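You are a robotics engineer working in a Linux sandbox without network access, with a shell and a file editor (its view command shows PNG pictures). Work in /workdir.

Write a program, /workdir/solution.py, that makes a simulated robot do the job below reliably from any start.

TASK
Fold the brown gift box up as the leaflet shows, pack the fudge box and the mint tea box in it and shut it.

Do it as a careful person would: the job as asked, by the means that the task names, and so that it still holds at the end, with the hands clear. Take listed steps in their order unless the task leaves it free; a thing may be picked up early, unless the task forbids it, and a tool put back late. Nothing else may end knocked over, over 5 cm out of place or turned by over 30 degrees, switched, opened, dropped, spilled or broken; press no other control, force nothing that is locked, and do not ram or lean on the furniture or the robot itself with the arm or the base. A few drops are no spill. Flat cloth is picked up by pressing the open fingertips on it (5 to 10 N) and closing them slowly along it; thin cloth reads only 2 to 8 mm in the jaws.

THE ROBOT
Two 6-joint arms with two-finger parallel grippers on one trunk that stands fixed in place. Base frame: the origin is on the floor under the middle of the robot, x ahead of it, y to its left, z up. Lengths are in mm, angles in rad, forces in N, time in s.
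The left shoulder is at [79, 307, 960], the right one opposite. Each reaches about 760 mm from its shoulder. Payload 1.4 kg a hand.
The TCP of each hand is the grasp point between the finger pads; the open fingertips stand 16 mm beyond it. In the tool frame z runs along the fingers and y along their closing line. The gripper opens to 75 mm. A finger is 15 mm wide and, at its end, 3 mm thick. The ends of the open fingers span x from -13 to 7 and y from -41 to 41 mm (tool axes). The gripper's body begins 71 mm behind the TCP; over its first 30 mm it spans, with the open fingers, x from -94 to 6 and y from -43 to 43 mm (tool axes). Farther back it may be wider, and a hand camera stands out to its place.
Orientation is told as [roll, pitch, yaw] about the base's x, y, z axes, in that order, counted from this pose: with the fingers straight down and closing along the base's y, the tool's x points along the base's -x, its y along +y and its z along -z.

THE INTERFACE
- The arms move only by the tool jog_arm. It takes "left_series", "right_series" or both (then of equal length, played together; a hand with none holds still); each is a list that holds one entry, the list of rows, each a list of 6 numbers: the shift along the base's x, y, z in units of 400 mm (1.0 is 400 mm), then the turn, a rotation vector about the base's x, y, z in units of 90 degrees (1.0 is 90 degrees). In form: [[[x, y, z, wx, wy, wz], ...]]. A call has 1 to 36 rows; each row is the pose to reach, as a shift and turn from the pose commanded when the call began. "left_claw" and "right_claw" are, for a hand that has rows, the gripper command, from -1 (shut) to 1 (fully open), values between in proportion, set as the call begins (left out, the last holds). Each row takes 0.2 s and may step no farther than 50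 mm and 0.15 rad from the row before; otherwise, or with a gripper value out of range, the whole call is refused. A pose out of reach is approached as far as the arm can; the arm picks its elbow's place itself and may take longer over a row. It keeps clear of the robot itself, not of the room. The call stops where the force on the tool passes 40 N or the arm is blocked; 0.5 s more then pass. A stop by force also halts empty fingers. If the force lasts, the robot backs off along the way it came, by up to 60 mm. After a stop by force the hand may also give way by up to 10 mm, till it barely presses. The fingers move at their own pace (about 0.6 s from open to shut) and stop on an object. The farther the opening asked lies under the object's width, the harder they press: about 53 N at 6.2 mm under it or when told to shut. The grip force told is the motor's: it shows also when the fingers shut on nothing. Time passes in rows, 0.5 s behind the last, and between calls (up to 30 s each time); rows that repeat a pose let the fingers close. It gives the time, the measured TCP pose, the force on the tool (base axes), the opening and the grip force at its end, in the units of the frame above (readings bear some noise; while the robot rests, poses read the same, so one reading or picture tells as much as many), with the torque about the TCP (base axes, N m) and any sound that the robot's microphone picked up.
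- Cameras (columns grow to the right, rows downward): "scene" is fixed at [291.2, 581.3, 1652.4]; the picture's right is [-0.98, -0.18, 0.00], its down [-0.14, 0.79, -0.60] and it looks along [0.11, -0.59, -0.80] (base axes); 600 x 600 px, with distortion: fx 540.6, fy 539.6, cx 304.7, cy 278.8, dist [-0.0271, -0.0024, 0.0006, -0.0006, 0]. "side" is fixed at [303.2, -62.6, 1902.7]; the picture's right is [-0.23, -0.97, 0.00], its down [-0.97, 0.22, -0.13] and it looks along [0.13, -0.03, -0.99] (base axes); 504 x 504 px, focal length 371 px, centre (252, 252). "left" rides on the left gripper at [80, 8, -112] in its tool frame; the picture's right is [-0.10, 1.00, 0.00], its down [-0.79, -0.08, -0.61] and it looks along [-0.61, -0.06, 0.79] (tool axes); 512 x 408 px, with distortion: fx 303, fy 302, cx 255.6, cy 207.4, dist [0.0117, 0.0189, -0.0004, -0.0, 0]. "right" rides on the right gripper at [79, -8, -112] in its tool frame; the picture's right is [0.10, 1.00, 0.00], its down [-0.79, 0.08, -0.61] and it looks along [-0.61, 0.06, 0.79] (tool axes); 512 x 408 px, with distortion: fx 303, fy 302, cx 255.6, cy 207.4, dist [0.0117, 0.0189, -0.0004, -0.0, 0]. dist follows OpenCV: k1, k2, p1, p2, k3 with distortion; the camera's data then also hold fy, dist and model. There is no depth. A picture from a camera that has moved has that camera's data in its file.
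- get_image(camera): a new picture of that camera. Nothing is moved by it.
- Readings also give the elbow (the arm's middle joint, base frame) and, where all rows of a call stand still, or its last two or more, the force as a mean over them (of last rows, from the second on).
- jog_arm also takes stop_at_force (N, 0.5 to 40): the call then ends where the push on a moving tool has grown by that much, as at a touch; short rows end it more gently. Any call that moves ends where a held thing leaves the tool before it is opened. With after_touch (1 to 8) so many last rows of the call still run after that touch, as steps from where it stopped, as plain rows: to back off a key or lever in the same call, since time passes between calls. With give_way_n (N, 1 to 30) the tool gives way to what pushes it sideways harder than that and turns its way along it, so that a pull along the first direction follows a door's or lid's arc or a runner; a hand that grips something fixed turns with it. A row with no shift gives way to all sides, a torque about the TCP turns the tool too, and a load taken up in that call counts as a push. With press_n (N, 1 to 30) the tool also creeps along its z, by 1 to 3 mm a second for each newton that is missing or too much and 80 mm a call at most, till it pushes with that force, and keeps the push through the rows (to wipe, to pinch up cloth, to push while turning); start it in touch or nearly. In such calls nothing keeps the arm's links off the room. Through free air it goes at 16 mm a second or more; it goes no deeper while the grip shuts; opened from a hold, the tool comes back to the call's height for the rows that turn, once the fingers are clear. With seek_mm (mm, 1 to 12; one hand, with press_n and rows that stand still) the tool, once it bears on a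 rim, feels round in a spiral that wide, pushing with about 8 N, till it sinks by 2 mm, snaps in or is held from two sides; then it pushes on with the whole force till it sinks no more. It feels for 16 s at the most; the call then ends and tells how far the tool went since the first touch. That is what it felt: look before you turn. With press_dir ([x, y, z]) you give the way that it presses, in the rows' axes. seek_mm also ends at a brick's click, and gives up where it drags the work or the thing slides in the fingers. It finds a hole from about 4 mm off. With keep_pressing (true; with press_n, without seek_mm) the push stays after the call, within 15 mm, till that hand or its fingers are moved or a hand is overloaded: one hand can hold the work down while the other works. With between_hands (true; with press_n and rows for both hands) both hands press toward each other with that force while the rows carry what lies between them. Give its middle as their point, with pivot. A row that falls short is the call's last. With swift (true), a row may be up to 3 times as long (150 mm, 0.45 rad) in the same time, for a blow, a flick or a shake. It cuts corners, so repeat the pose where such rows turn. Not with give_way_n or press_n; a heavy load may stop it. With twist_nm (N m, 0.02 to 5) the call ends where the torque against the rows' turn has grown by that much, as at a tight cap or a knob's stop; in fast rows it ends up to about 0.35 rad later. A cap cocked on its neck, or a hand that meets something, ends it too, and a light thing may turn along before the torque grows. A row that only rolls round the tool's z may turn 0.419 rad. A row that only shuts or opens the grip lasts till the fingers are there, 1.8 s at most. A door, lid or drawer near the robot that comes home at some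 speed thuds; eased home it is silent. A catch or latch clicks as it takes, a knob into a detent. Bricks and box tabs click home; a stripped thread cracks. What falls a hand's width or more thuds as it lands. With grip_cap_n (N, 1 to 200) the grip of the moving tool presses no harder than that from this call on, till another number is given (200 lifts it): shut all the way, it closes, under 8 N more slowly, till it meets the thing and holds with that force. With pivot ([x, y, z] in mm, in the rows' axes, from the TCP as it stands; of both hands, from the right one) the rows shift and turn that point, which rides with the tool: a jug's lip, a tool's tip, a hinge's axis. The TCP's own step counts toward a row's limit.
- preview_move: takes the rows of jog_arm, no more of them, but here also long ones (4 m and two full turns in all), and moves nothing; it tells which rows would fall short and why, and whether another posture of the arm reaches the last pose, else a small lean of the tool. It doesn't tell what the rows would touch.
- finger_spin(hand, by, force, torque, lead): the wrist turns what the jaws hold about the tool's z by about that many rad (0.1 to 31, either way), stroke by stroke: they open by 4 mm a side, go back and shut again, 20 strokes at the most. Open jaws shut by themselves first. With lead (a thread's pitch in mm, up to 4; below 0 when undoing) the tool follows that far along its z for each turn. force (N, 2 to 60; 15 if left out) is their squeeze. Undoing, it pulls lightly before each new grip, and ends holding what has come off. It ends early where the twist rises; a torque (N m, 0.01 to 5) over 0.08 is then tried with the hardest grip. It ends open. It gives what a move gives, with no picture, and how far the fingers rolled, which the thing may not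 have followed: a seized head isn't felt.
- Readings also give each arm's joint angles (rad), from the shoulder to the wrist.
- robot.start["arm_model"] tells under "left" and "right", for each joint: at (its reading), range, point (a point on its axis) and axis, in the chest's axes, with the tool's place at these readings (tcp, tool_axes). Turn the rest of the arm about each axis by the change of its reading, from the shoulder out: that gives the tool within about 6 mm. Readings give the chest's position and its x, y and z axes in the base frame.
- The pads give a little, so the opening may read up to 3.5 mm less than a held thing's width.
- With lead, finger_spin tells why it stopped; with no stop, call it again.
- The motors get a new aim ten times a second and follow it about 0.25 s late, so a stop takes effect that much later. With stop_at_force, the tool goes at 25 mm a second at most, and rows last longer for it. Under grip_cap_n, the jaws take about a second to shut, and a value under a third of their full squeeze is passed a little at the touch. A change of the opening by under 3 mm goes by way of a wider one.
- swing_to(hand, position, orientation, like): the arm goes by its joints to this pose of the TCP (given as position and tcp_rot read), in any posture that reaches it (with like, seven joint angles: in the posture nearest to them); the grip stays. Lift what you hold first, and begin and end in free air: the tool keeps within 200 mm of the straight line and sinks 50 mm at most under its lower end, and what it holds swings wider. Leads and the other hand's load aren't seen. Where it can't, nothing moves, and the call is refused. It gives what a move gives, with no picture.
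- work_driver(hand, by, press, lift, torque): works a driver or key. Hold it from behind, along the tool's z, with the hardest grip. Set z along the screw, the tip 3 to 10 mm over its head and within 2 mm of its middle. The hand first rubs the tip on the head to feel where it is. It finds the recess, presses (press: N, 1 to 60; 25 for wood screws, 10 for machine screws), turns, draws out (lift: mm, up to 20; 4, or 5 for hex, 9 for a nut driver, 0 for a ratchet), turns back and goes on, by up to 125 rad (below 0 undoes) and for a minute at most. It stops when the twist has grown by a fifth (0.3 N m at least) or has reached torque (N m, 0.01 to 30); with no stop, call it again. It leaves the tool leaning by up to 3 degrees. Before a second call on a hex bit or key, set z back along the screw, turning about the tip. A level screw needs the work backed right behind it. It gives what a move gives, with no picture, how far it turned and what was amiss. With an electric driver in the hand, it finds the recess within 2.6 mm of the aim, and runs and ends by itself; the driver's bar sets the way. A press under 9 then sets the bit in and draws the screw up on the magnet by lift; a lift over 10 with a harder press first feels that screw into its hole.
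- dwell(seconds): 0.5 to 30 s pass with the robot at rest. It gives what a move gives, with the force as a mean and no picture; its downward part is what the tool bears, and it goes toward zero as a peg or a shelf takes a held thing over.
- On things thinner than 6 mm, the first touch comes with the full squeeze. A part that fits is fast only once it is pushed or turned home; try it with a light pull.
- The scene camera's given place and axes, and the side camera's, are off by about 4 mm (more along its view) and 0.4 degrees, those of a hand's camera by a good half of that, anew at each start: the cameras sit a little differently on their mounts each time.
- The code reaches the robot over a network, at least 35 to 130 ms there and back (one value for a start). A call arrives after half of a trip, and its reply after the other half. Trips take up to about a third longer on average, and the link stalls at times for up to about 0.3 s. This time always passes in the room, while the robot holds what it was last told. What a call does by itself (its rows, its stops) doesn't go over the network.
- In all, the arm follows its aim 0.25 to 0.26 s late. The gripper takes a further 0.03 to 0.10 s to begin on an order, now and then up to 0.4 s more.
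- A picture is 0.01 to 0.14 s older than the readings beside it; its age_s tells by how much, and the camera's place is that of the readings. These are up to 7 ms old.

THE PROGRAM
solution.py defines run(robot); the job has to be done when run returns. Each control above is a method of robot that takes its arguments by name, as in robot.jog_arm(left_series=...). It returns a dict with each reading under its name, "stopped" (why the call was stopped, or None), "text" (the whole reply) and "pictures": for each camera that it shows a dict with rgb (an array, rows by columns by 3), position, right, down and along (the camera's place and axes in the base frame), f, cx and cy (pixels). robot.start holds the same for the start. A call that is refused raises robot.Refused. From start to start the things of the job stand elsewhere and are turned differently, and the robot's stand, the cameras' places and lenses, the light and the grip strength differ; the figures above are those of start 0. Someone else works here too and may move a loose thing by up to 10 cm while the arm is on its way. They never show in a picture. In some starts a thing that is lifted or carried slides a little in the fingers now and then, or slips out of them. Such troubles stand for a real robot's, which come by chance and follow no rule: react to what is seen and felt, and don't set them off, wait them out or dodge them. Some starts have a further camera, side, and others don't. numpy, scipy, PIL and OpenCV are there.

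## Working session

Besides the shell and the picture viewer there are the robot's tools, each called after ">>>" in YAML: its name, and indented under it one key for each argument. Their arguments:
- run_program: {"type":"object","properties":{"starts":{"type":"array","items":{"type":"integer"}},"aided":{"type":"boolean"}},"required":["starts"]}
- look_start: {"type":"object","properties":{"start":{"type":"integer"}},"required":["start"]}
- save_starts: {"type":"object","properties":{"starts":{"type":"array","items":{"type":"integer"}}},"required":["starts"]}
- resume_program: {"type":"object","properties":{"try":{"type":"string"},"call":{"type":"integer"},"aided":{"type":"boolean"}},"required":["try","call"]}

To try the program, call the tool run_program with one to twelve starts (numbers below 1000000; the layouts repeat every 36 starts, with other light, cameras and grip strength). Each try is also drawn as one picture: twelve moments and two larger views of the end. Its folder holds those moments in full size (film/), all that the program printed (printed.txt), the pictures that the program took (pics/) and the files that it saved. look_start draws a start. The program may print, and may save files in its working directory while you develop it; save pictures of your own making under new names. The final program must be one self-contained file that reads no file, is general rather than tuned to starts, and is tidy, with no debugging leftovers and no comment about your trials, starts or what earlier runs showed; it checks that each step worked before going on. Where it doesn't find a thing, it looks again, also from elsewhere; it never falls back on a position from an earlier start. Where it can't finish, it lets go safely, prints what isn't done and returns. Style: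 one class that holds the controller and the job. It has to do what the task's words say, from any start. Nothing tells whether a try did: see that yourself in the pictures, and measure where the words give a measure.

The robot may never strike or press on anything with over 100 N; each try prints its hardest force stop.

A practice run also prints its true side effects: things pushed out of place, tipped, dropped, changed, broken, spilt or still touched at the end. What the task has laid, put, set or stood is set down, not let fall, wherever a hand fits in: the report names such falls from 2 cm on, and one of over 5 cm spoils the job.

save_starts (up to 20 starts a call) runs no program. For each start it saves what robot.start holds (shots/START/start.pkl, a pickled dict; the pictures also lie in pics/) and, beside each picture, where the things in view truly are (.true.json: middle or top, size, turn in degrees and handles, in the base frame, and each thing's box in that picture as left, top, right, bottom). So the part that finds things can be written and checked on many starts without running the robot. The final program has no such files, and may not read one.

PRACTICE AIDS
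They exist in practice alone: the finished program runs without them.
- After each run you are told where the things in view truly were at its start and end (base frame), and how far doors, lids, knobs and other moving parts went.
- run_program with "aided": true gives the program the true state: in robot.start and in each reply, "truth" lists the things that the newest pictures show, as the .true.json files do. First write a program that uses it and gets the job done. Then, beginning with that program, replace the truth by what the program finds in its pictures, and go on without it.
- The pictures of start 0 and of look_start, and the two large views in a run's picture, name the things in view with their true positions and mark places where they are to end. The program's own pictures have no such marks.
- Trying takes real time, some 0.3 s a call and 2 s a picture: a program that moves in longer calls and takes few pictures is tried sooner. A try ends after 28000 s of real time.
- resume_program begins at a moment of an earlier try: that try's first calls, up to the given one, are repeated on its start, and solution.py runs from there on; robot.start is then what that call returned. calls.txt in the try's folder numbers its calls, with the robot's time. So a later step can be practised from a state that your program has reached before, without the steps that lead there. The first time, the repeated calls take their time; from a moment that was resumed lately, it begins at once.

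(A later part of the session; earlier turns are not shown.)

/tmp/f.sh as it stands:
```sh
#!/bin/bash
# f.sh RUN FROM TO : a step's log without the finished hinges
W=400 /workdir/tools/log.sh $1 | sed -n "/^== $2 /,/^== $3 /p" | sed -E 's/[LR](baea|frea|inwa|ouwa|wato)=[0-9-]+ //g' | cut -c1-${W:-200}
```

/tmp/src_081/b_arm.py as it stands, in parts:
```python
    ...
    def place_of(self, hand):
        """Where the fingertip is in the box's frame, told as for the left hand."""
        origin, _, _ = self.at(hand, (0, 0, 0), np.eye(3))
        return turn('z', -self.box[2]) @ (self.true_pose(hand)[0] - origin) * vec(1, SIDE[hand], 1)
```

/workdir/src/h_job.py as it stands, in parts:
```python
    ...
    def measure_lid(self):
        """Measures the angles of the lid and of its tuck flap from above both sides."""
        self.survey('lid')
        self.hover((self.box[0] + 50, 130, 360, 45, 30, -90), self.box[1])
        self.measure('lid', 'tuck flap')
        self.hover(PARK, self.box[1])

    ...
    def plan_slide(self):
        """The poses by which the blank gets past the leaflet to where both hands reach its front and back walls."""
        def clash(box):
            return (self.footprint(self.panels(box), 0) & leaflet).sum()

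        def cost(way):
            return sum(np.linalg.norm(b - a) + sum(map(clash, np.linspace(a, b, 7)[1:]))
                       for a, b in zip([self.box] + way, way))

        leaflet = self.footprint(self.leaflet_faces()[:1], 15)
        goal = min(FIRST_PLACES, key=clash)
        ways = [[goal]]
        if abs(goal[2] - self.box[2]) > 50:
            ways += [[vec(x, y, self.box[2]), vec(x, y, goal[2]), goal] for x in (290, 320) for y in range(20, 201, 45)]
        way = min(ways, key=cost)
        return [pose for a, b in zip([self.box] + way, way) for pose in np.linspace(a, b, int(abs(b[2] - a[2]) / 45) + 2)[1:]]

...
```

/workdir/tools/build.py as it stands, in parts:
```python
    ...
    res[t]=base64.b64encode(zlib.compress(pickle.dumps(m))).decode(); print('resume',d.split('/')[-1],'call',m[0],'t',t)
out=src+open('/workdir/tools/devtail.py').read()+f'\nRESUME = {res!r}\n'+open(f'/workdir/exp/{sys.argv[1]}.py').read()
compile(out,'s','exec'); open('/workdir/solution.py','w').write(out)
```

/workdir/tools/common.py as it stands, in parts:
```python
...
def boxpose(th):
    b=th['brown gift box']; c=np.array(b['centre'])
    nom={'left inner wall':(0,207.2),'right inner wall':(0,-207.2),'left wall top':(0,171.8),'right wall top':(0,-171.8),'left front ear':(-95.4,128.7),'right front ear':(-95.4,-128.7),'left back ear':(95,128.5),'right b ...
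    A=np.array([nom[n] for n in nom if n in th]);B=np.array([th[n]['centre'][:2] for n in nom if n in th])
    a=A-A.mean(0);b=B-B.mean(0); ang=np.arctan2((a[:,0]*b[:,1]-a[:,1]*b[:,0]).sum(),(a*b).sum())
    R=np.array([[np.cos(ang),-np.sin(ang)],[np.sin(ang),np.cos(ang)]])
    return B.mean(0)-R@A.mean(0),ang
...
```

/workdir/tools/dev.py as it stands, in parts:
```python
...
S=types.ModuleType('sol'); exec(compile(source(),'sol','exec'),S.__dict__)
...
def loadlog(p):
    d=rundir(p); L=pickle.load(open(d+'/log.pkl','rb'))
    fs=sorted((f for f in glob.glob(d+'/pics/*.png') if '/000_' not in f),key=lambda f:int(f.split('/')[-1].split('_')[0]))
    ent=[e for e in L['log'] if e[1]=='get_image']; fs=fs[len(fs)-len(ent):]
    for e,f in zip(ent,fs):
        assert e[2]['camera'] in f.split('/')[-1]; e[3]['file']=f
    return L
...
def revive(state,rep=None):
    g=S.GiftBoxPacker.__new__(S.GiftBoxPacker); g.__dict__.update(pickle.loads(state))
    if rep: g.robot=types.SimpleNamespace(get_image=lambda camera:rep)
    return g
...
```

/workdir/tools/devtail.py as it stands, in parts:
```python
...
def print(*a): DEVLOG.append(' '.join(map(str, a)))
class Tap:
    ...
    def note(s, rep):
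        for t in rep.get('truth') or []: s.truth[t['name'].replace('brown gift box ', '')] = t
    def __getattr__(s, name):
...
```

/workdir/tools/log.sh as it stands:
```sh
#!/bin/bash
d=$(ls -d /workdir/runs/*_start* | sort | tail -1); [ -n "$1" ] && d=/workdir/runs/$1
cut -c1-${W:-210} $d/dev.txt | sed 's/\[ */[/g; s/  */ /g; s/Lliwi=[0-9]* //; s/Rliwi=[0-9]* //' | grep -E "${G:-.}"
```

```bash
cd /workdir; cat > /tmp/g.sh <<'E'
#!/bin/bash
# g.sh RUN : compact lid log
W=400 /tmp/f.sh $1 16 end | grep -vE "^ |^Trouble|EST|^Trace|^SystemE" | sed -E 's/ a[0-9]+ / /g; s/, 74[0-9]\]/]/; s/frwa=[0-9]+ //; s/[LR]liwi=[0-9]+ //g; s/(g[0-9]+)\.[0-9]/\1/g; s/^#[0-9]+ //' | cut -c1-${W:-140}
E
chmod +x /tmp/g.sh; /tmp/g.sh 081_start2 | awk '/FAIL/{n++} n<2' | grep -vE "^(held|lid raised|lid free)"; echo; /tmp/g.sh 081_start16 | awk '/FAIL/{n++} n<1'; echo;  /tmp/g.sh 081_start24 | awk '/FAIL/{n++} n<2' | grep -vE "^(held|lid raised|lid free)"
```

```text
== 16 call 482 t=789 bawa=90 box[404, 3]-1/0
lid held R[69 33 232] e[-3 -2 -3] F[-4 -1 0] g2 | bawa=90 li=-2 box[406, 3]-1/0
flap softened 74 R[29 34 200] e[-3 -1 2] F[-2 2 6] g2 | bawa=90 tufl=80 box[404, 2]0/2
flap bent R[2 34 198] e[-2 -1 1] F[1 0 3] g2 | bawa=90 li=11 tufl=68 box[404, 2]0/0
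flap a R[6 34 195] e[2 3 1] F[-1 1 3] g10 | bawa=90 li=9 tufl=72 box[404, 2]0/0
flap b R[3 34 176] e[3 3 6] F[0 1 6] g36 | bawa=90 li=8 tufl=84 box[404, 2]0/0
flap 4.5 R[6 35 167] e[5 4 5] F[-1 2 6] g36 | bawa=90 li=8 tufl=99 box[404, 2]0/0
flap 5.0 R[5 34 165] e[4 3 3] F[0 1 4] g36 | bawa=90 li=8 tufl=105 box[404, 2]0/0
upright R[21 34 171] e[1 3 3] F[-2 1 3] g36 | bawa=90 tufl=104 box[404, 2]0/0
astride L[53 19 182] e[-4 -4 6] F[-4 1 1] g63 R[21 34 169] e[1 3 1] F[-2 1 3] g36 | bawa=90 tufl=108 box[405, 2]0/0
handed L[48 16 178] e[-5 -2 5] F[2 0 2] g51 R[19 34 165] e[0 3 -3] F[-2 1 3] g36 | bawa=90 tufl=116 box[405, 2]0/0
handed L[45 16 175] e[-4 -2 1] F[4 1 2] g42 R[19 36 158] e[-1 5 -10] F[-1 2 4] g36 | bawa=90 tufl=122 box[405, 2]0/0
handed L[45 17 174] e[-4 -1 0] F[0 -1 3] g42 R[19 33 165] e[-1 2 -3] F[0 1 0] g36 | bawa=90 tufl=122 box[405, 2]0/0
box held L[45 18 173] e[-4 0 0] F[0 -1 2] g42 R[-45 76 63] e[-2 -1 3] F[-1 0 9] g0 | bawa=90 tufl=122 box[406, 2]0/0
12 (2.3) L[17 17 164] e[-10 -1 -3] F[4 -1 4] g43 R[-45 76 63] e[-2 -1 3] F[0 1 8] g0 | bawa=91 li=14 tufl=120 box[406, 2]0/0
22 (2.3) L[4 17 156] e[-6 -1 0] F[3 -1 4] g43 R[-45 76 63] e[-2 -1 3] F[-1 0 8] g0 | bawa=91 li=22 tufl=119 box[406, 2]0/0
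32 (2.9) L[-8 16 146] e[-4 -1 2] F[2 1 5] g43 R[-45 76 63] e[-2 -1 3] F[-1 0 8] g0 | bawa=91 li=31 tufl=119 box[406, 2]0/0
44 (2.6) L[-28 19 124] e[-10 1 -5] F[1 -1 4] g43 R[-55 134 118] e[3 1 4] F[0 1 0] g0 | bawa=91 li=49 tufl=115 box[405, 3]0/0
54 (2.2) L[-39 18 104] e[-11 1 -9] F[-2 1 5] g43 R[-55 134 118] e[3 1 4] F[0 0 -2] g0 | bawa=91 li=61 tufl=114 box[405, 3]0/0
62 (0.8) L[-44 20 85] e[-10 3 -14] F[0 0 3] g42 R[-55 134 118] e[3 0 4] F[1 -2 -2] g0 | bawa=91 li=73 tufl=110 box[405, 4]-1/0
FAIL lower_lid<shut_lid L[16 187 243] e[-4 -3 3] F[1 0 1] g74 R[-54 134 118] e[3 0 4] F[1 0 -2] g0 | bawa=91 li=29 tufl=58 box[431, 27]-14/0
box held L[-44 76 69] e[-1 0 5] F[-1 -1 11] g0 | bawa=91 li=29 tufl=58 box[432, 27]-14/0
lid held L[-44 75 68] e[-1 -1 4] F[-1 0 11] g0 R[-42 36 186] e[2 1 8] F[-2 4 6] g1 | bawa=87 li=36 tufl=39 box[431, 27]-14/0
lid held R[44 36 218] e[1 1 0] F[2 -2 2] g2 | bawa=85 tufl=55 box[400, 5]-1/0
flap softened 76 R[32 35 198] e[0 0 1] F[1 0 4] g1 | bawa=85 li=2 tufl=85 box[399, 4]0/0
flap bent R[5 36 197] e[1 1 1] F[1 0 2] g1 | bawa=85 li=15 tufl=72 box[399, 4]0/0
flap a R[21 35 195] e[3 5 -2] F[0 0 -1] g10 | bawa=85 li=6 tufl=82 box[399, 4]0/0
flap b R[11 34 170] e[1 3 -4] F[0 0 3] g36 | bawa=85 li=5 tufl=99 box[399, 4]0/0
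flap 4.5 R[9 34 161] e[1 3 -4] F[0 1 3] g36 | bawa=85 li=8 tufl=111 box[399, 4]0/0
upright R[22 35 166] e[3 4 -1] F[-1 -1 1] g36 | bawa=85 tufl=109 box[399, 4]0/0
astride L[52 20 179] e[-4 -3 3] F[-4 1 0] g64 R[22 34 166] e[3 3 -1] F[-1 1 1] g36 | bawa=85 tufl=110 box[399, 4]0/0
handed L[50 16 177] e[-3 -2 5] F[1 -1 2] g52 R[21 34 163] e[1 3 -4] F[0 0 0] g36 | bawa=85 li=2 tufl=115 box[399, 4]0/0
handed L[45 16 175] e[-3 -2 1] F[3 -1 2] g42 R[19 34 159] e[0 3 -9] F[0 0 2] g36 | bawa=85 li=4 tufl=119 box[399, 4]0/0
handed L[45 16 175] e[-3 -2 1] F[-2 0 3] g42 R[20 33 165] e[1 1 -2] F[1 0 -1] g36 | bawa=85 li=4 tufl=119 box[399, 4]0/0
box held L[46 18 173] e[-2 0 -1] F[-2 0 1] g42 R[-43 74 66] e[0 -3 5] F[0 0 8] g0 | bawa=85 li=7 tufl=120 box[403, 8]-2/0
12 (2.1) L[10 18 159] e[-17 1 -7] F[3 -1 3] g42 R[-43 73 66] e[0 -3 6] F[0 0 8] g0 | bawa=85 li=30 tufl=111 box[403, 8]-2/0

== 16 call 463 t=735 bawa=87 box[404, 6]-1/0
lid held R[72 34 235] e[0 -1 0] F[-4 2 4] g2 | bawa=87 li=2 box[404, 6]-1/0
flap softened 74 R[31 36 203] e[0 1 5] F[-1 1 6] g2 | bawa=87 tufl=83 box[402, 5]0/0
flap bent R[3 35 203] e[-1 0 5] F[1 0 4] g2 | bawa=88 li=12 tufl=70 box[402, 5]0/0
flap a R[6 36 191] e[2 5 -2] F[0 3 4] g10 | bawa=88 li=9 tufl=87 box[402, 5]0/0
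flap b R[2 35 171] e[2 4 1] F[-1 1 6] g36 | bawa=88 li=10 tufl=99 box[402, 5]0/0
flap 4.5 R[5 36 161] e[4 5 -1] F[-1 2 6] g36 | bawa=88 li=10 tufl=113 box[402, 5]0/0
upright R[23 36 169] e[3 4 1] F[-1 1 2] g36 | bawa=88 tufl=112 box[402, 5]0/0
astride L[54 20 178] e[-3 -3 1] F[-4 1 -1] g63 R[22 35 168] e[3 4 1] F[-2 1 2] g36 | bawa=88 tufl=113 box[402, 5]0/0
handed L[53 16 176] e[0 -2 3] F[0 1 1] g51 R[22 35 163] e[2 4 -5] F[-1 2 3] g36 | bawa=88 tufl=120 box[402, 5]0/0
handed L[47 17 173] e[-2 -1 0] F[4 -1 2] g42 R[20 34 159] e[0 3 -9] F[0 0 1] g36 | bawa=88 tufl=123 box[402, 5]0/0
handed L[47 17 173] e[-2 -1 0] F[3 -2 4] g42 R[20 33 163] e[1 2 -4] F[1 -1 -1] g36 | bawa=88 tufl=123 box[402, 5]0/0
box held L[50 22 171] e[1 3 -3] F[2 0 3] g42 R[-32 75 75] e[11 -2 14] F[-2 5 12] g0 | bawa=88 li=9 tufl=119 box[419, 21]-8/0
12 (2.5) L[21 24 162] e[-5 6 -4] F[3 1 4] g42 R[-32 75 75] e[11 -2 14] F[-2 5 12] g0 | bawa=91 li=22 tufl=112 box[419, 21]-8/0
22 (2.0) L[2 26 148] e[-9 8 -8] F[2 2 4] g43 R[-32 75 75] e[11 -2 14] F[-2 4 11] g0 | bawa=91 li=36 tufl=107 box[419, 21]-8/0
32 (2.3) L[-11 27 133] e[-7 10 -12] F[3 1 2] g43 R[-32 75 75] e[11 -2 14] F[-2 4 12] g0 | bawa=91 li=48 tufl=104 box[419, 21]-8/0
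44 (1.1) L[-32 27 112] e[-13 10 -16] F[1 -1 2] g42 R[-57 134 117] e[1 1 3] F[1 -1 0] g0 | bawa=91 li=61 tufl=97 box[412, 19]-9/0

== 16 call 498 t=774 bawa=86 box[395, 3]-2/0
lid held R[73 35 231] e[1 0 -4] F[1 1 0] g2 | bawa=86 box[394, 3]-2/0
flap softened 72 R[32 35 204] e[0 0 4] F[-1 2 4] g2 | bawa=86 li=2 tufl=81 box[392, 1]0/0
flap bent R[5 35 203] e[1 0 4] F[1 0 4] g2 | bawa=88 li=12 tufl=68 box[392, 2]-1/0
flap a R[8 36 199] e[4 5 4] F[-1 1 3] g10 | bawa=88 li=9 tufl=74 box[392, 2]-1/0
flap b R[3 36 173] e[4 5 3] F[-1 1 6] g36 | bawa=88 li=9 tufl=96 box[392, 2]-1/0
flap 4.5 R[6 35 166] e[5 4 3] F[-2 2 5] g36 | bawa=88 li=10 tufl=110 box[392, 2]-1/0
flap 5.0 R[5 34 166] e[4 3 4] F[-1 1 5] g36 | bawa=88 li=10 tufl=111 box[392, 2]-1/0
flap 5.5 R[2 34 155] e[1 3 -8] F[0 0 3] g36 | bawa=88 li=4 tufl=122 box[392, 2]-1/0
upright R[12 42 132] e[-7 11 -36] F[-1 0 -2] g36 | bawa=88 tufl=61 box[392, 2]-1/0
FAIL bend_flap<shut_lid L[-31 345 188] e[0 0 -2] F[1 -1 0] g44 R[12 42 132] e[-7 11 -36] F[-1 0 -2] g36 | bawa=88 tufl=61 box[392, 2]-1/0
lid held R[34 35 217] e[1 0 3] F[-2 4 6] g2 | bawa=88 li=2 tufl=57 box[395, 2]-1/0
flap softened 72 R[33 35 204] e[1 0 4] F[1 1 5] g2 | bawa=88 tufl=82 box[394, 2]0/0
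flap bent R[6 35 204] e[2 0 5] F[2 -1 4] g2 | bawa=89 li=11 tufl=68 box[394, 2]0/0
flap a R[20 33 202] e[0 2 2] F[-1 1 -1] g10 | bawa=89 li=2 tufl=77 box[394, 2]0/0
flap b R[11 32 178] e[1 1 4] F[0 1 2] g36 | bawa=89 li=4 tufl=92 box[394, 2]0/0
flap 4.5 R[10 32 171] e[2 1 5] F[0 0 4] g36 | bawa=89 li=5 tufl=103 box[394, 2]0/0
flap 5.0 R[10 32 170] e[2 1 4] F[0 1 2] g36 | bawa=89 li=5 tufl=106 box[394, 2]0/0
flap 5.5 R[10 31 170] e[1 0 4] F[0 0 3] g36 | bawa=89 li=5 tufl=106 box[394, 2]0/0
flap 6.0 R[9 31 169] e[1 0 3] F[0 1 2] g36 | bawa=89 li=6 tufl=107 box[394, 2]0/0
flap 6.5 R[10 32 169] e[2 2 3] F[0 0 4] g36 | bawa=89 li=6 tufl=107 box[394, 2]0/0
flap 7.0 R[9 31 166] e[1 0 1] F[0 1 4] g36 | bawa=89 li=6 tufl=112 box[394, 2]0/0
upright R[21 32 167] e[3 1 0] F[-1 0 2] g36 | bawa=89 tufl=114 box[394, 2]0/0
astride L[54 20 177] e[-3 -3 0] F[-4 2 -1] g63 R[21 32 168] e[3 1 0] F[-2 0 2] g36 | bawa=89 tufl=113 box[394, 2]0/0
handed L[51 16 175] e[-3 -2 2] F[1 0 1] g51 R[18 33 163] e[-1 1 -4] F[0 -1 1] g36 | bawa=89 tufl=119 box[394, 2]0/0
handed L[47 17 174] e[-2 -1 1] F[2 1 0] g42 R[17 33 160] e[-1 2 -8] F[-2 0 -1] g36 | bawa=89 tufl=121 box[394, 2]0/0
handed L[45 16 174] e[-3 -2 0] F[2 0 3] g42 R[17 33 162] e[-1 1 -6] F[0 -1 -1] g36 | bawa=89 tufl=121 box[394, 2]0/0
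box held L[51 22 169] e[3 4 -4] F[2 0 3] g42 R[-42 72 74] e[1 -4 13] F[-4 6 16] g0 | bawa=89 li=11 tufl=118 box[415, 19]-9/0
12 (3.0) L[23 26 158] e[-4 8 -8] F[4 2 2] g43 R[-42 73 74] e[1 -4 13] F[-3 8 17] g0 | bawa=91 li=28 tufl=109 box[415, 19]-9/0
22 (1.9) L[4 27 145] e[-6 9 -12] F[3 1 2] g43 R[-42 73 74] e[1 -4 13] F[-3 7 16] g0 | bawa=91 li=40 tufl=102 box[415, 19]-9/0
32 (0.9) L[-14 28 131] e[-10 10 -14] F[3 0 2] g43 R[-42 73 73] e[1 -4 12] F[-3 6 16] g0 | bawa=91 li=52 tufl=86 box[415, 20]-9/0
```

```bash
cd /workdir && for r in runs/079_* runs/081_*; do r=$(basename $r); /tmp/g.sh $r | grep -B1 "^box held L\[[0-9]" | grep -v "^--" | sed -E 's/L\[[^R]*R/R/; s/g[0-9]+ \|.*box/box/; s/ F\[[^]]*\]//' | awk -v r=$r '{printf "%s%s", (NR%2? r" ":" -> "), (NR%2? $NF=="" ? "" : $(NF-1) $NF : $0 "\n")}'; done; cat /tmp/r1.py; grep -n "handed\|box held" runs/081_start16/dev.txt | head -4 | cut -c1-30
```

```text
079_start0 box[409,-14]3/0 -> box held R[-44 76 62] e[-1 0 2] box[409, -14]3/0
079_start12 box[399,0]-1/0 -> box held R[-44 74 61] e[-1 -2 0] box[399, 0]-1/0
079_start18 box[396,4]0/0 -> box held R[-45 73 66] e[-2 -4 5] box[402, 9]-3/0
079_start19 box[390,3]0/0 -> box held R[-42 75 65] e[1 -2 5] box[391, 4]0/0
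079_start23 box[398,1]-1/0 -> box held R[-30 73 74] e[13 -4 13] box[398, 22]-4/0
079_start28 box[400,-2]-2/0 -> box held R[-44 75 63] e[-1 -1 2] box[400, -2]-2/0
079_start32 box[396,2]-2/0 -> box held R[-40 74 66] e[3 -3 6] box[401, 5]-4/0
079_start5 box[400,6]0/0 -> box held R[-43 76 64] e[0 -1 3] box[400, 6]0/0
081_start10 box[399,-7]2/0 -> box held R[-45 72 67] e[-2 -5 6] box[399, -7]2/0
081_start13 box[393,8]0/0 -> box held R[-42 75 65] e[1 -2 4] box[393, 9]0/0
081_start16 box[402,5]0/0 -> box held R[-32 75 75] e[11 -2 14] box[419, 21]-8/0
081_start16 box[403,7]1/0 -> box held R[-43 70 71] e[0 -7 10] box[411, 14]-2/0
081_start16 box[402,0]-2/0 -> box held R[-31 73 75] e[12 -3 14] box[421, 15]-11/0
081_start16 box[404,-4]0/0 -> box held R[-35 68 77] e[8 -9 16] box[424, 12]-8/0
081_start16 box[404,1]0/0 -> box held R[-34 72 75] e[9 -5 15] box[426, 17]-12/0
081_start2 box[405,2]0/0 -> box held R[-45 76 63] e[-2 -1 3] box[406, 2]0/0
081_start2 box[399,4]0/0 -> box held R[-43 74 66] e[0 -3 5] box[403, 8]-2/0
081_start2 box[396,-1]-2/0 -> box held R[-39 71 71] e[4 -6 11] box[411, 10]-9/0
081_start2 box[405,3]-1/0 -> box held R[-37 69 74] e[6 -8 13] box[423, 16]-9/0
081_start2 box[403,-3]-1/0 -> box held R[-38 69 74] e[5 -8 13] box[422, 11]-9/0
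081_start24 box[394,2]0/0 -> box held R[-42 72 74] e[1 -4 13] box[415, 19]-9/0
081_start24 box[392,1]0/0 -> box held R[-27 74 76] e[16 -2 15] box[410, 17]-9/0
081_start24 box[393,-9]-1/0 -> box held R[-27 74 76] e[16 -3 15] box[414, 7]-12/0
081_start24 box[396,-5]-1/0 -> box held R[-30 73 76] e[13 -4 15] box[417, 11]-11/0
081_start27 box[397,-2]0/0 -> box held R[-43 75 64] e[0 -2 4] box[398, -2]-1/0
081_start7 box[401,-2]0/0 -> box held R[-43 73 68] e[0 -4 7] box[406, 3]-2/0
import pickle,sys,numpy as np
np.set_printoptions(suppress=True,precision=1,linewidth=200)
L=pickle.load(open(f'/workdir/runs/{sys.argv[1]}/log.pkl','rb'))['log']
for n,name,kw,rep,st in L:
    if int(sys.argv[2])<=n<=int(sys.argv[3]) and name!='get_image':
        print(n,name,len(kw.get('left_series',[[]])[0]),'t',rep['time_s'],*[f"{h[0]} p{np.array(rep[h+'_position'])} F{np.array(rep[h+'_ft_force'])} M{np.round(rep[h+'_moment'],2).tolist()}" for h in ('left','right')],rep['stopped'] or '')
193:#481 handed L[ 53  16 176]
194:#482 handed L[ 47  17 173]
195:#483 handed L[ 47  17 173]
196:#486 box held L[ 50  22 17
```

```bash
cd /workdir && cat > /tmp/r2.py <<'E'
import sys; sys.path.insert(0,'/workdir/tools')
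from chk import *
L=loadlog(sys.argv[1]); g=revive(L['end']); 
for n,name,kw,rep,st in L['log']:
    if st is not None and n<int(sys.argv[2]): last=st
g.box=revive(last).box
print(g.box)
for n,name,kw,rep,st in L['log']:
    if int(sys.argv[2])<=n<=int(sys.argv[3]) and name!='get_image':
        g.reading=rep; T={t['name'].replace('brown gift box ',''):t for t in rep.get('truth') or []}; b=T.get('brown gift box')
        print(n,len(kw.get('left_series',[[]])[0]),*[f"{h[0]} {g.place_of(h).round()} F{np.array(rep[h+'_ft_force']).round()}" for h in S.HANDS], b and (b['centre'],b['yaw']+90,b['tilt']), [round(T[k]['now']) for k in ('lid','tuck flap','right lid wing','back wall') if k in T])
E
python3 /tmp/r2.py 081_start16 482 487;  python3 /tmp/r2.py 081_start24 555 560; python3 /tmp/r2.py 081_start2 502 507
```

```text
[400.6  -1.   -1.3]
482 2 l [ 45.  15. 173.] F[ 4. -1.  2.] r [ 20.  34. 161.] F[-0. -0.  1.] ([402.0, 5.0, 741.0], 0.0, 0) [0, 123, 88, 88]
483 2 l [ 45.  15. 173.] F[ 3. -2.  4.] r [ 20.  32. 167.] F[ 1.  1. -1.] ([402.0, 5.0, 741.0], 0.0, 0) [0, 123, 88, 88]
484 9 l [ 45.  15. 173.] F[ 2. -0.  2.] r [-22. 106. 196.] F[-0.  1. -2.] ([402.0, 5.0, 741.0], 0.0, 0) [1, 123, 88, 88]
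485 9 l [ 47.  19. 170.] F[ 2. -0.  2.] r [-42.  77.  76.] F[-1. -2.  4.] ([417.0, 18.0, 741.0], -8.0, 0) [9, 119, 88, 88]
486 5 l [ 48.  19. 170.] F[ 2. -0.  3.] r [-32.  76.  75.] F[-2. -5. 12.] ([419.0, 21.0, 741.0], -8.0, 0) [9, 119, 88, 88]
487 4 l [ 18.  22. 161.] F[3. 0. 4.] r [-32.  76.  75.] F[-2. -4. 12.] ([419.0, 21.0, 741.0], -8.0, 0) [22, 112, 88, 91]
[398.5  -2.7  -0.4]
555 2 l [ 45.  15. 174.] F[2. 1. 0.] r [ 18.  33. 162.] F[-2. -0. -1.] ([394.0, 2.0, 741.0], 0.0, 0) [0, 121, 86, 89]
556 2 l [ 44.  15. 173.] F[2. 0. 3.] r [ 19.  32. 165.] F[ 0.  1. -1.] ([394.0, 2.0, 741.0], 0.0, 0) [1, 121, 86, 89]
557 9 l [ 44.  15. 172.] F[ 1. -0.  3.] r [-22. 104. 196.] F[-1.  1. -3.] ([394.0, 2.0, 741.0], 0.0, 0) [1, 121, 86, 89]
558 9 l [ 48.  19. 170.] F[3. 1. 3.] r [-46.  78.  76.] F[-4. -6.  9.] ([409.0, 15.0, 741.0], -7.0, 0) [9, 119, 86, 89]
559 5 l [ 50.  21. 169.] F[2. 0. 3.] r [-42.  72.  74.] F[-4. -6. 16.] ([415.0, 19.0, 741.0], -9.0, 0) [11, 118, 86, 89]
560 4 l [ 20.  24. 157.] F[4. 2. 2.] r [-42.  73.  74.] F[-3. -8. 17.] ([415.0, 19.0, 741.0], -9.0, 0) [28, 109, 87, 91]
[405.7  -1.1  -0.8]
502 2 l [ 44.  14. 175.] F[4. 0. 2.] r [ 19.  35. 159.] F[-1. -2.  4.] ([405.0, 2.0, 741.0], 0.0, 0) [1, 122, 90, 90]
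503 2 l [ 43.  15. 174.] F[ 0. -1.  3.] r [ 19.  32. 169.] F[-0. -1.  0.] ([405.0, 2.0, 741.0], 0.0, 0) [1, 122, 90, 90]
504 9 l [ 44.  15. 173.] F[-1.  0.  3.] r [-23. 106. 193.] F[-0.  1. -1.] ([405.0, 2.0, 741.0], 0.0, 0) [1, 122, 90, 90]
505 9 l [ 43.  15. 173.] F[ 0. -1.  2.] r [-51.  77.  68.] F[-1.  0.  0.] ([406.0, 2.0, 741.0], 0.0, 0) [1, 122, 90, 90]
506 5 l [ 44.  15. 173.] F[-0. -0.  2.] r [-45.  76.  63.] F[-1. -0.  9.] ([406.0, 2.0, 741.0], 0.0, 0) [1, 122, 90, 90]
507 4 l [ 14.  15. 162.] F[ 4. -1.  4.] r [-45.  76.  63.] F[-0. -1.  8.] ([406.0, 2.0, 741.0], 0.0, 0) [14, 120, 90, 91]
```

```bash
cd /workdir; ls; wc -l src/*.py; cat src/g_lid.py
```

```text
exp
pics
runs
shots
solution.py
src
start0
tools
v
  161 src/a_head.py
  198 src/b_arm.py
  406 src/c_eye.py
   46 src/d_prep.py
  337 src/e_fold.py
  170 src/f_pack.py
  155 src/g_lid.py
  243 src/h_job.py
 1716 total

    # ------------------------------------------------------------------ the lid

    @staticmethod
    def flap_frame(lid, flap):
        """Where the tuck flap's hinge is and how the flap is turned; lid is the lid's tilt from upright."""
        return LID_HINGE + turn('y', -lid) @ vec(0, 0, 124.3), turn('y', -lid - flap)

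    def flap_grip(self, hand, lid, flap, press=0.0, back=0.0, most=90):
        """The pose of a hand that grips the tuck flap and presses toward the lid's hinge; most limits its tilt."""
        hinge, rotation = self.flap_frame(lid, flap)
        axes = turn('y', -min(lid + flap, most)) @ tool(55, 0, -90)
        return self.at(hand, hinge + rotation @ vec(0, 35, 44) - back * axes[:, 2], axes, turn('y', -lid) @ DOWN * press)

    def beside_lid(self, hand):
        return self.at(hand, (20, 190, 240), tool(45, 20, -90))

    def steepest(self, hand, pose):
        """The largest tilt, less a margin, at which a hand reaches pose(tilt)."""
        return next((tilt - 2 for tilt in range(88, 30, -2) if self.posture(hand, *pose(tilt)[:2]) is not None), 30)

    def hold_lid(self, hand, press):
        """Grips the open lid by its tuck flap and presses the box down through it. Gives how far the hand can tilt."""
        angles = self.angles['lid'] - 2, self.angles['tuck flap']
        most = self.steepest(hand, lambda tilt: self.flap_grip(hand, *angles, 0, 75, tilt + 4))
        self.move({hand: [self.beside_lid(hand), self.flap_grip(hand, *angles, 0, 75, most)]}, gaps={hand: OPEN})
        self.move({hand: self.flap_grip(hand, *angles, 0, 0, most)}, step=15)
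        self.grip({hand: 0}, rows=4)
        self.check_card(hand)
        self.move({hand: self.flap_grip(hand, *angles, press, 0, most)})
        self.trace('lid held')
        return most

    def hold_side_wall(self, hand, force, lean):
        """Holds the box down with shut fingers on a side wall's front end."""
        def pose(height, out=0.0, press=0.0):
            axes = tool(lean, 12, -90)
            return self.at(hand, vec(-48, 100 + out, height) - axes @ vec(7, 0, -24), axes, press * DOWN)

        self.move({hand: [pose(100, 25), pose(78)]}, gaps={hand: 0}, step=20)
        self.move({hand: [pose(68), pose(68, 0, force)]}, step=6, rest=1)
        self.trace('box held')

    def raise_lid(self, hand):
        """Bends a lid that leans forward far back, so that it comes to rest upright."""
        other, lid, flap = OTHER[hand], self.angles['lid'], self.angles['tuck flap']
        self.move({other: self.at(other, (-70, 190, 130), tool(50, 12, -90))}, gaps={other: 0})
        self.hold_side_wall(other, 9, 64)
        most = self.hold_lid(hand, 2)
        self.move({hand: [self.flap_grip(hand, angle, flap, 3, 0, most) for angle in np.linspace(lid, -10 - lid, 5)]}, step=12)
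        self.trace('lid raised')
        self.wait(3)
        self.move({hand: self.flap_grip(hand, 0, flap, most=most)}, step=12)
        self.angles['lid'] = 0
        self.let_go(hand, OPEN)
        self.trace('lid free')
        self.leave_wall(other)

    def leave_wall(self, hand):
        self.lift(hand, 15)
        self.draw_back(hand, 70)

    def fold_wing(self, hand):
        self.sweep(hand, vec(69, 92, 138), ((60, 60, 60), (25, 30, 35), (0, 0, 0)), 3.0, 147)
        self.angles[hand + ' lid wing'] = 88

    def bend_flap(self, hand):
        """Bends the tuck flap in the grip as far as the wrist goes, presses it on with the upper finger and stays there."""
        def pressing(flap, tilt, force, gap=36, lid=8):
            firm = np.clip((flap - rest) / (rest + 25), 0.2, 1)  # a crease that was bent before is softer
            hinge, rotation = self.flap_frame(firm * lid, flap)
            point, axes = hinge + rotation @ vec(1.5, 35, 39), turn('y', -tilt) @ tool(55, 0, -90)
            push = firm * force * unit(LID_HINGE + (-3 * firm * lid, 35, 0) - point)
            return self.pad(hand, point - 7 * axes[:, 0], axes, 1, push, gap)

        rest = self.angles['tuck flap']
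        most = self.steepest(hand, lambda tilt: pressing(104, tilt, 0))
        self.hold_lid(hand, 4)
        start = self.angles['lid'], rest
        self.angles.update({'lid': 0, 'tuck flap': 60})
        self.move({hand: [self.flap_grip(hand, *angles, 5) for angles in np.linspace(start, (-4, most + 10), 6)]}, step=12, rest=8)
        self.trace(f'flap softened {most}')
        self.move({hand: self.flap_grip(hand, 9, most - 4, 5)}, step=12, rest=1)
        self.trace('flap bent')
        self.check_card(hand)
        self.move({hand: pressing(most - 1, most + 3, 4.5, 10)}, gaps={hand: 10}, rest=1)
        self.trace('flap a')
        self.move({hand: pressing(90, most, 4.5)}, gaps={hand: 36}, step=8, rest=1)
        self.trace('flap b')
        for force in np.arange(4.5, 8.6, 0.5):
            self.move({hand: pressing(102, most, force)}, step=5, rest=1)
            self.trace(f'flap {force:.1f}')
            if self.miss(hand)[2] < 3:
                break
        self.move({hand: pressing(104, most, 0.8 * force, lid=-1)}, step=6, rest=1)
        self.trace('upright')
        if abs(self.miss(hand)[2]) > 10:
            self.angles.update({'lid': 10, 'tuck flap': 45})
            raise RuntimeError('the tuck flap does not bend')

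    def astride_lid(self, hand, lid, down=0.0, off=0.0, gap=43):
        """The pose of a hand that has the lid and its folded flap between its jaws and pushes toward the lid's hinge."""
        hinge, rotation = self.flap_frame(lid, 115)
        point = hinge + rotation @ vec(1.5, 22, 43)
        axes = turn('y', np.interp(lid, (0, 30), (12, 21)) - lid) @ tool(np.interp(lid, (0, 50), (48, 40)) + off / 6, 0, -90)
        push = turn('y', -lid) @ vec(np.interp(lid, (0, 12), (0, -2.4)), 0, -down) * (down > 0)
        return self.pad(hand, point - 6 * axes[:, 0] - off * axes[:, 2], axes, -1, push, gap)

    def take_lid(self, hand):
        """Takes the lid and its folded flap over from the other hand, which then holds the box down by a side wall."""
        other = OTHER[hand]
        self.move({hand: [self.beside_lid(hand), self.astride_lid(hand, 0, off=60, gap=58)]}, gaps={hand: 64})
        self.move({hand: self.astride_lid(hand, 0, off=6, gap=58)}, step=12)
        self.trace('astride')
        tip, axes, push = *self.true_pose(other, self.arms[other].aim)[:2], self.arms[other].push
        for down, share, gap in ((0, 0.9, 52), (0, 0.8, 43), (2.5, 0, 43)):
            self.move({hand: self.astride_lid(hand, 0, down, gap=gap), other: (tip, axes, share * push)}, gaps={hand: gap}, rest=1)
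            self.trace('handed')
        self.move({other: [(tip - back * axes[:, 2], turn('y', ease) @ axes, np.zeros(3)) for back, ease in ((25, 6), (90, 30))]},
                  step=12)
        self.hold_side_wall(other, 6, 56)

    def lower_lid(self, hand):
        """Carries the lid down between the jaws till its flap is inside the front wall."""
        other, way = OTHER[hand], [self.beside_lid(hand), self.astride_lid(hand, 0, off=60), self.astride_lid(hand, 0)]
        for lid, down in CLOSING:
            if lid > 35 and self.arms[other].push.any():
                self.leave_wall(other)
            self.move({hand: self.astride_lid(hand, lid, down)}, step=8, rest=1)
            way.append(self.astride_lid(hand, lid))
            squeeze = self.reading[hand + '_gripper_force']
            self.trace(f'{lid:.0f} ({squeeze})')
            if self.astray(hand) > 17 or squeeze > 20:
                self.move({hand: way[::-1]}, step=12, gaps={hand: OPEN})
                self.angles['lid'] = 0.5 * (lid - 13)
                raise RuntimeError('the tuck flap slipped from the fingers')

    def press_shut(self, hand):
        """Takes the nearly shut lid over from the other hand and presses it home."""
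        def on_lid(lid, force=0.0, off=0.0):
            fold = turn('y', -lid)
            return self.touch(hand, LID_HINGE + fold @ vec(1.5 + off, 55, 100), tool(46, -5, -90), -fold[:, 0], force * DOWN)

        other = OTHER[hand]
        self.move({hand: [self.at(hand, (-15, 170, 180), tool(46, -5, -90)), on_lid(62, off=25), on_lid(62)]}, gaps={hand: 0})
        self.move({hand: [on_lid(68, 1), on_lid(75, 3.5)]}, step=6, rest=1)
        self.trace('taken')
        self.draw_back(other, 40, step=10, gaps={other: 49})
        self.draw_back(other, 35, step=15, gaps={other: OPEN})
        self.trace('let go')
        self.move({hand: [on_lid(82, 4.5), on_lid(90, 6), on_lid(91, 9)]}, step=5, rest=2)
        self.trace('shut')
        self.wait(6)
        self.move({hand: [on_lid(90), on_lid(90, off=50)]}, step=8, rest=1)
        self.angles.update({'lid': 90, 'tuck flap': 90})
```

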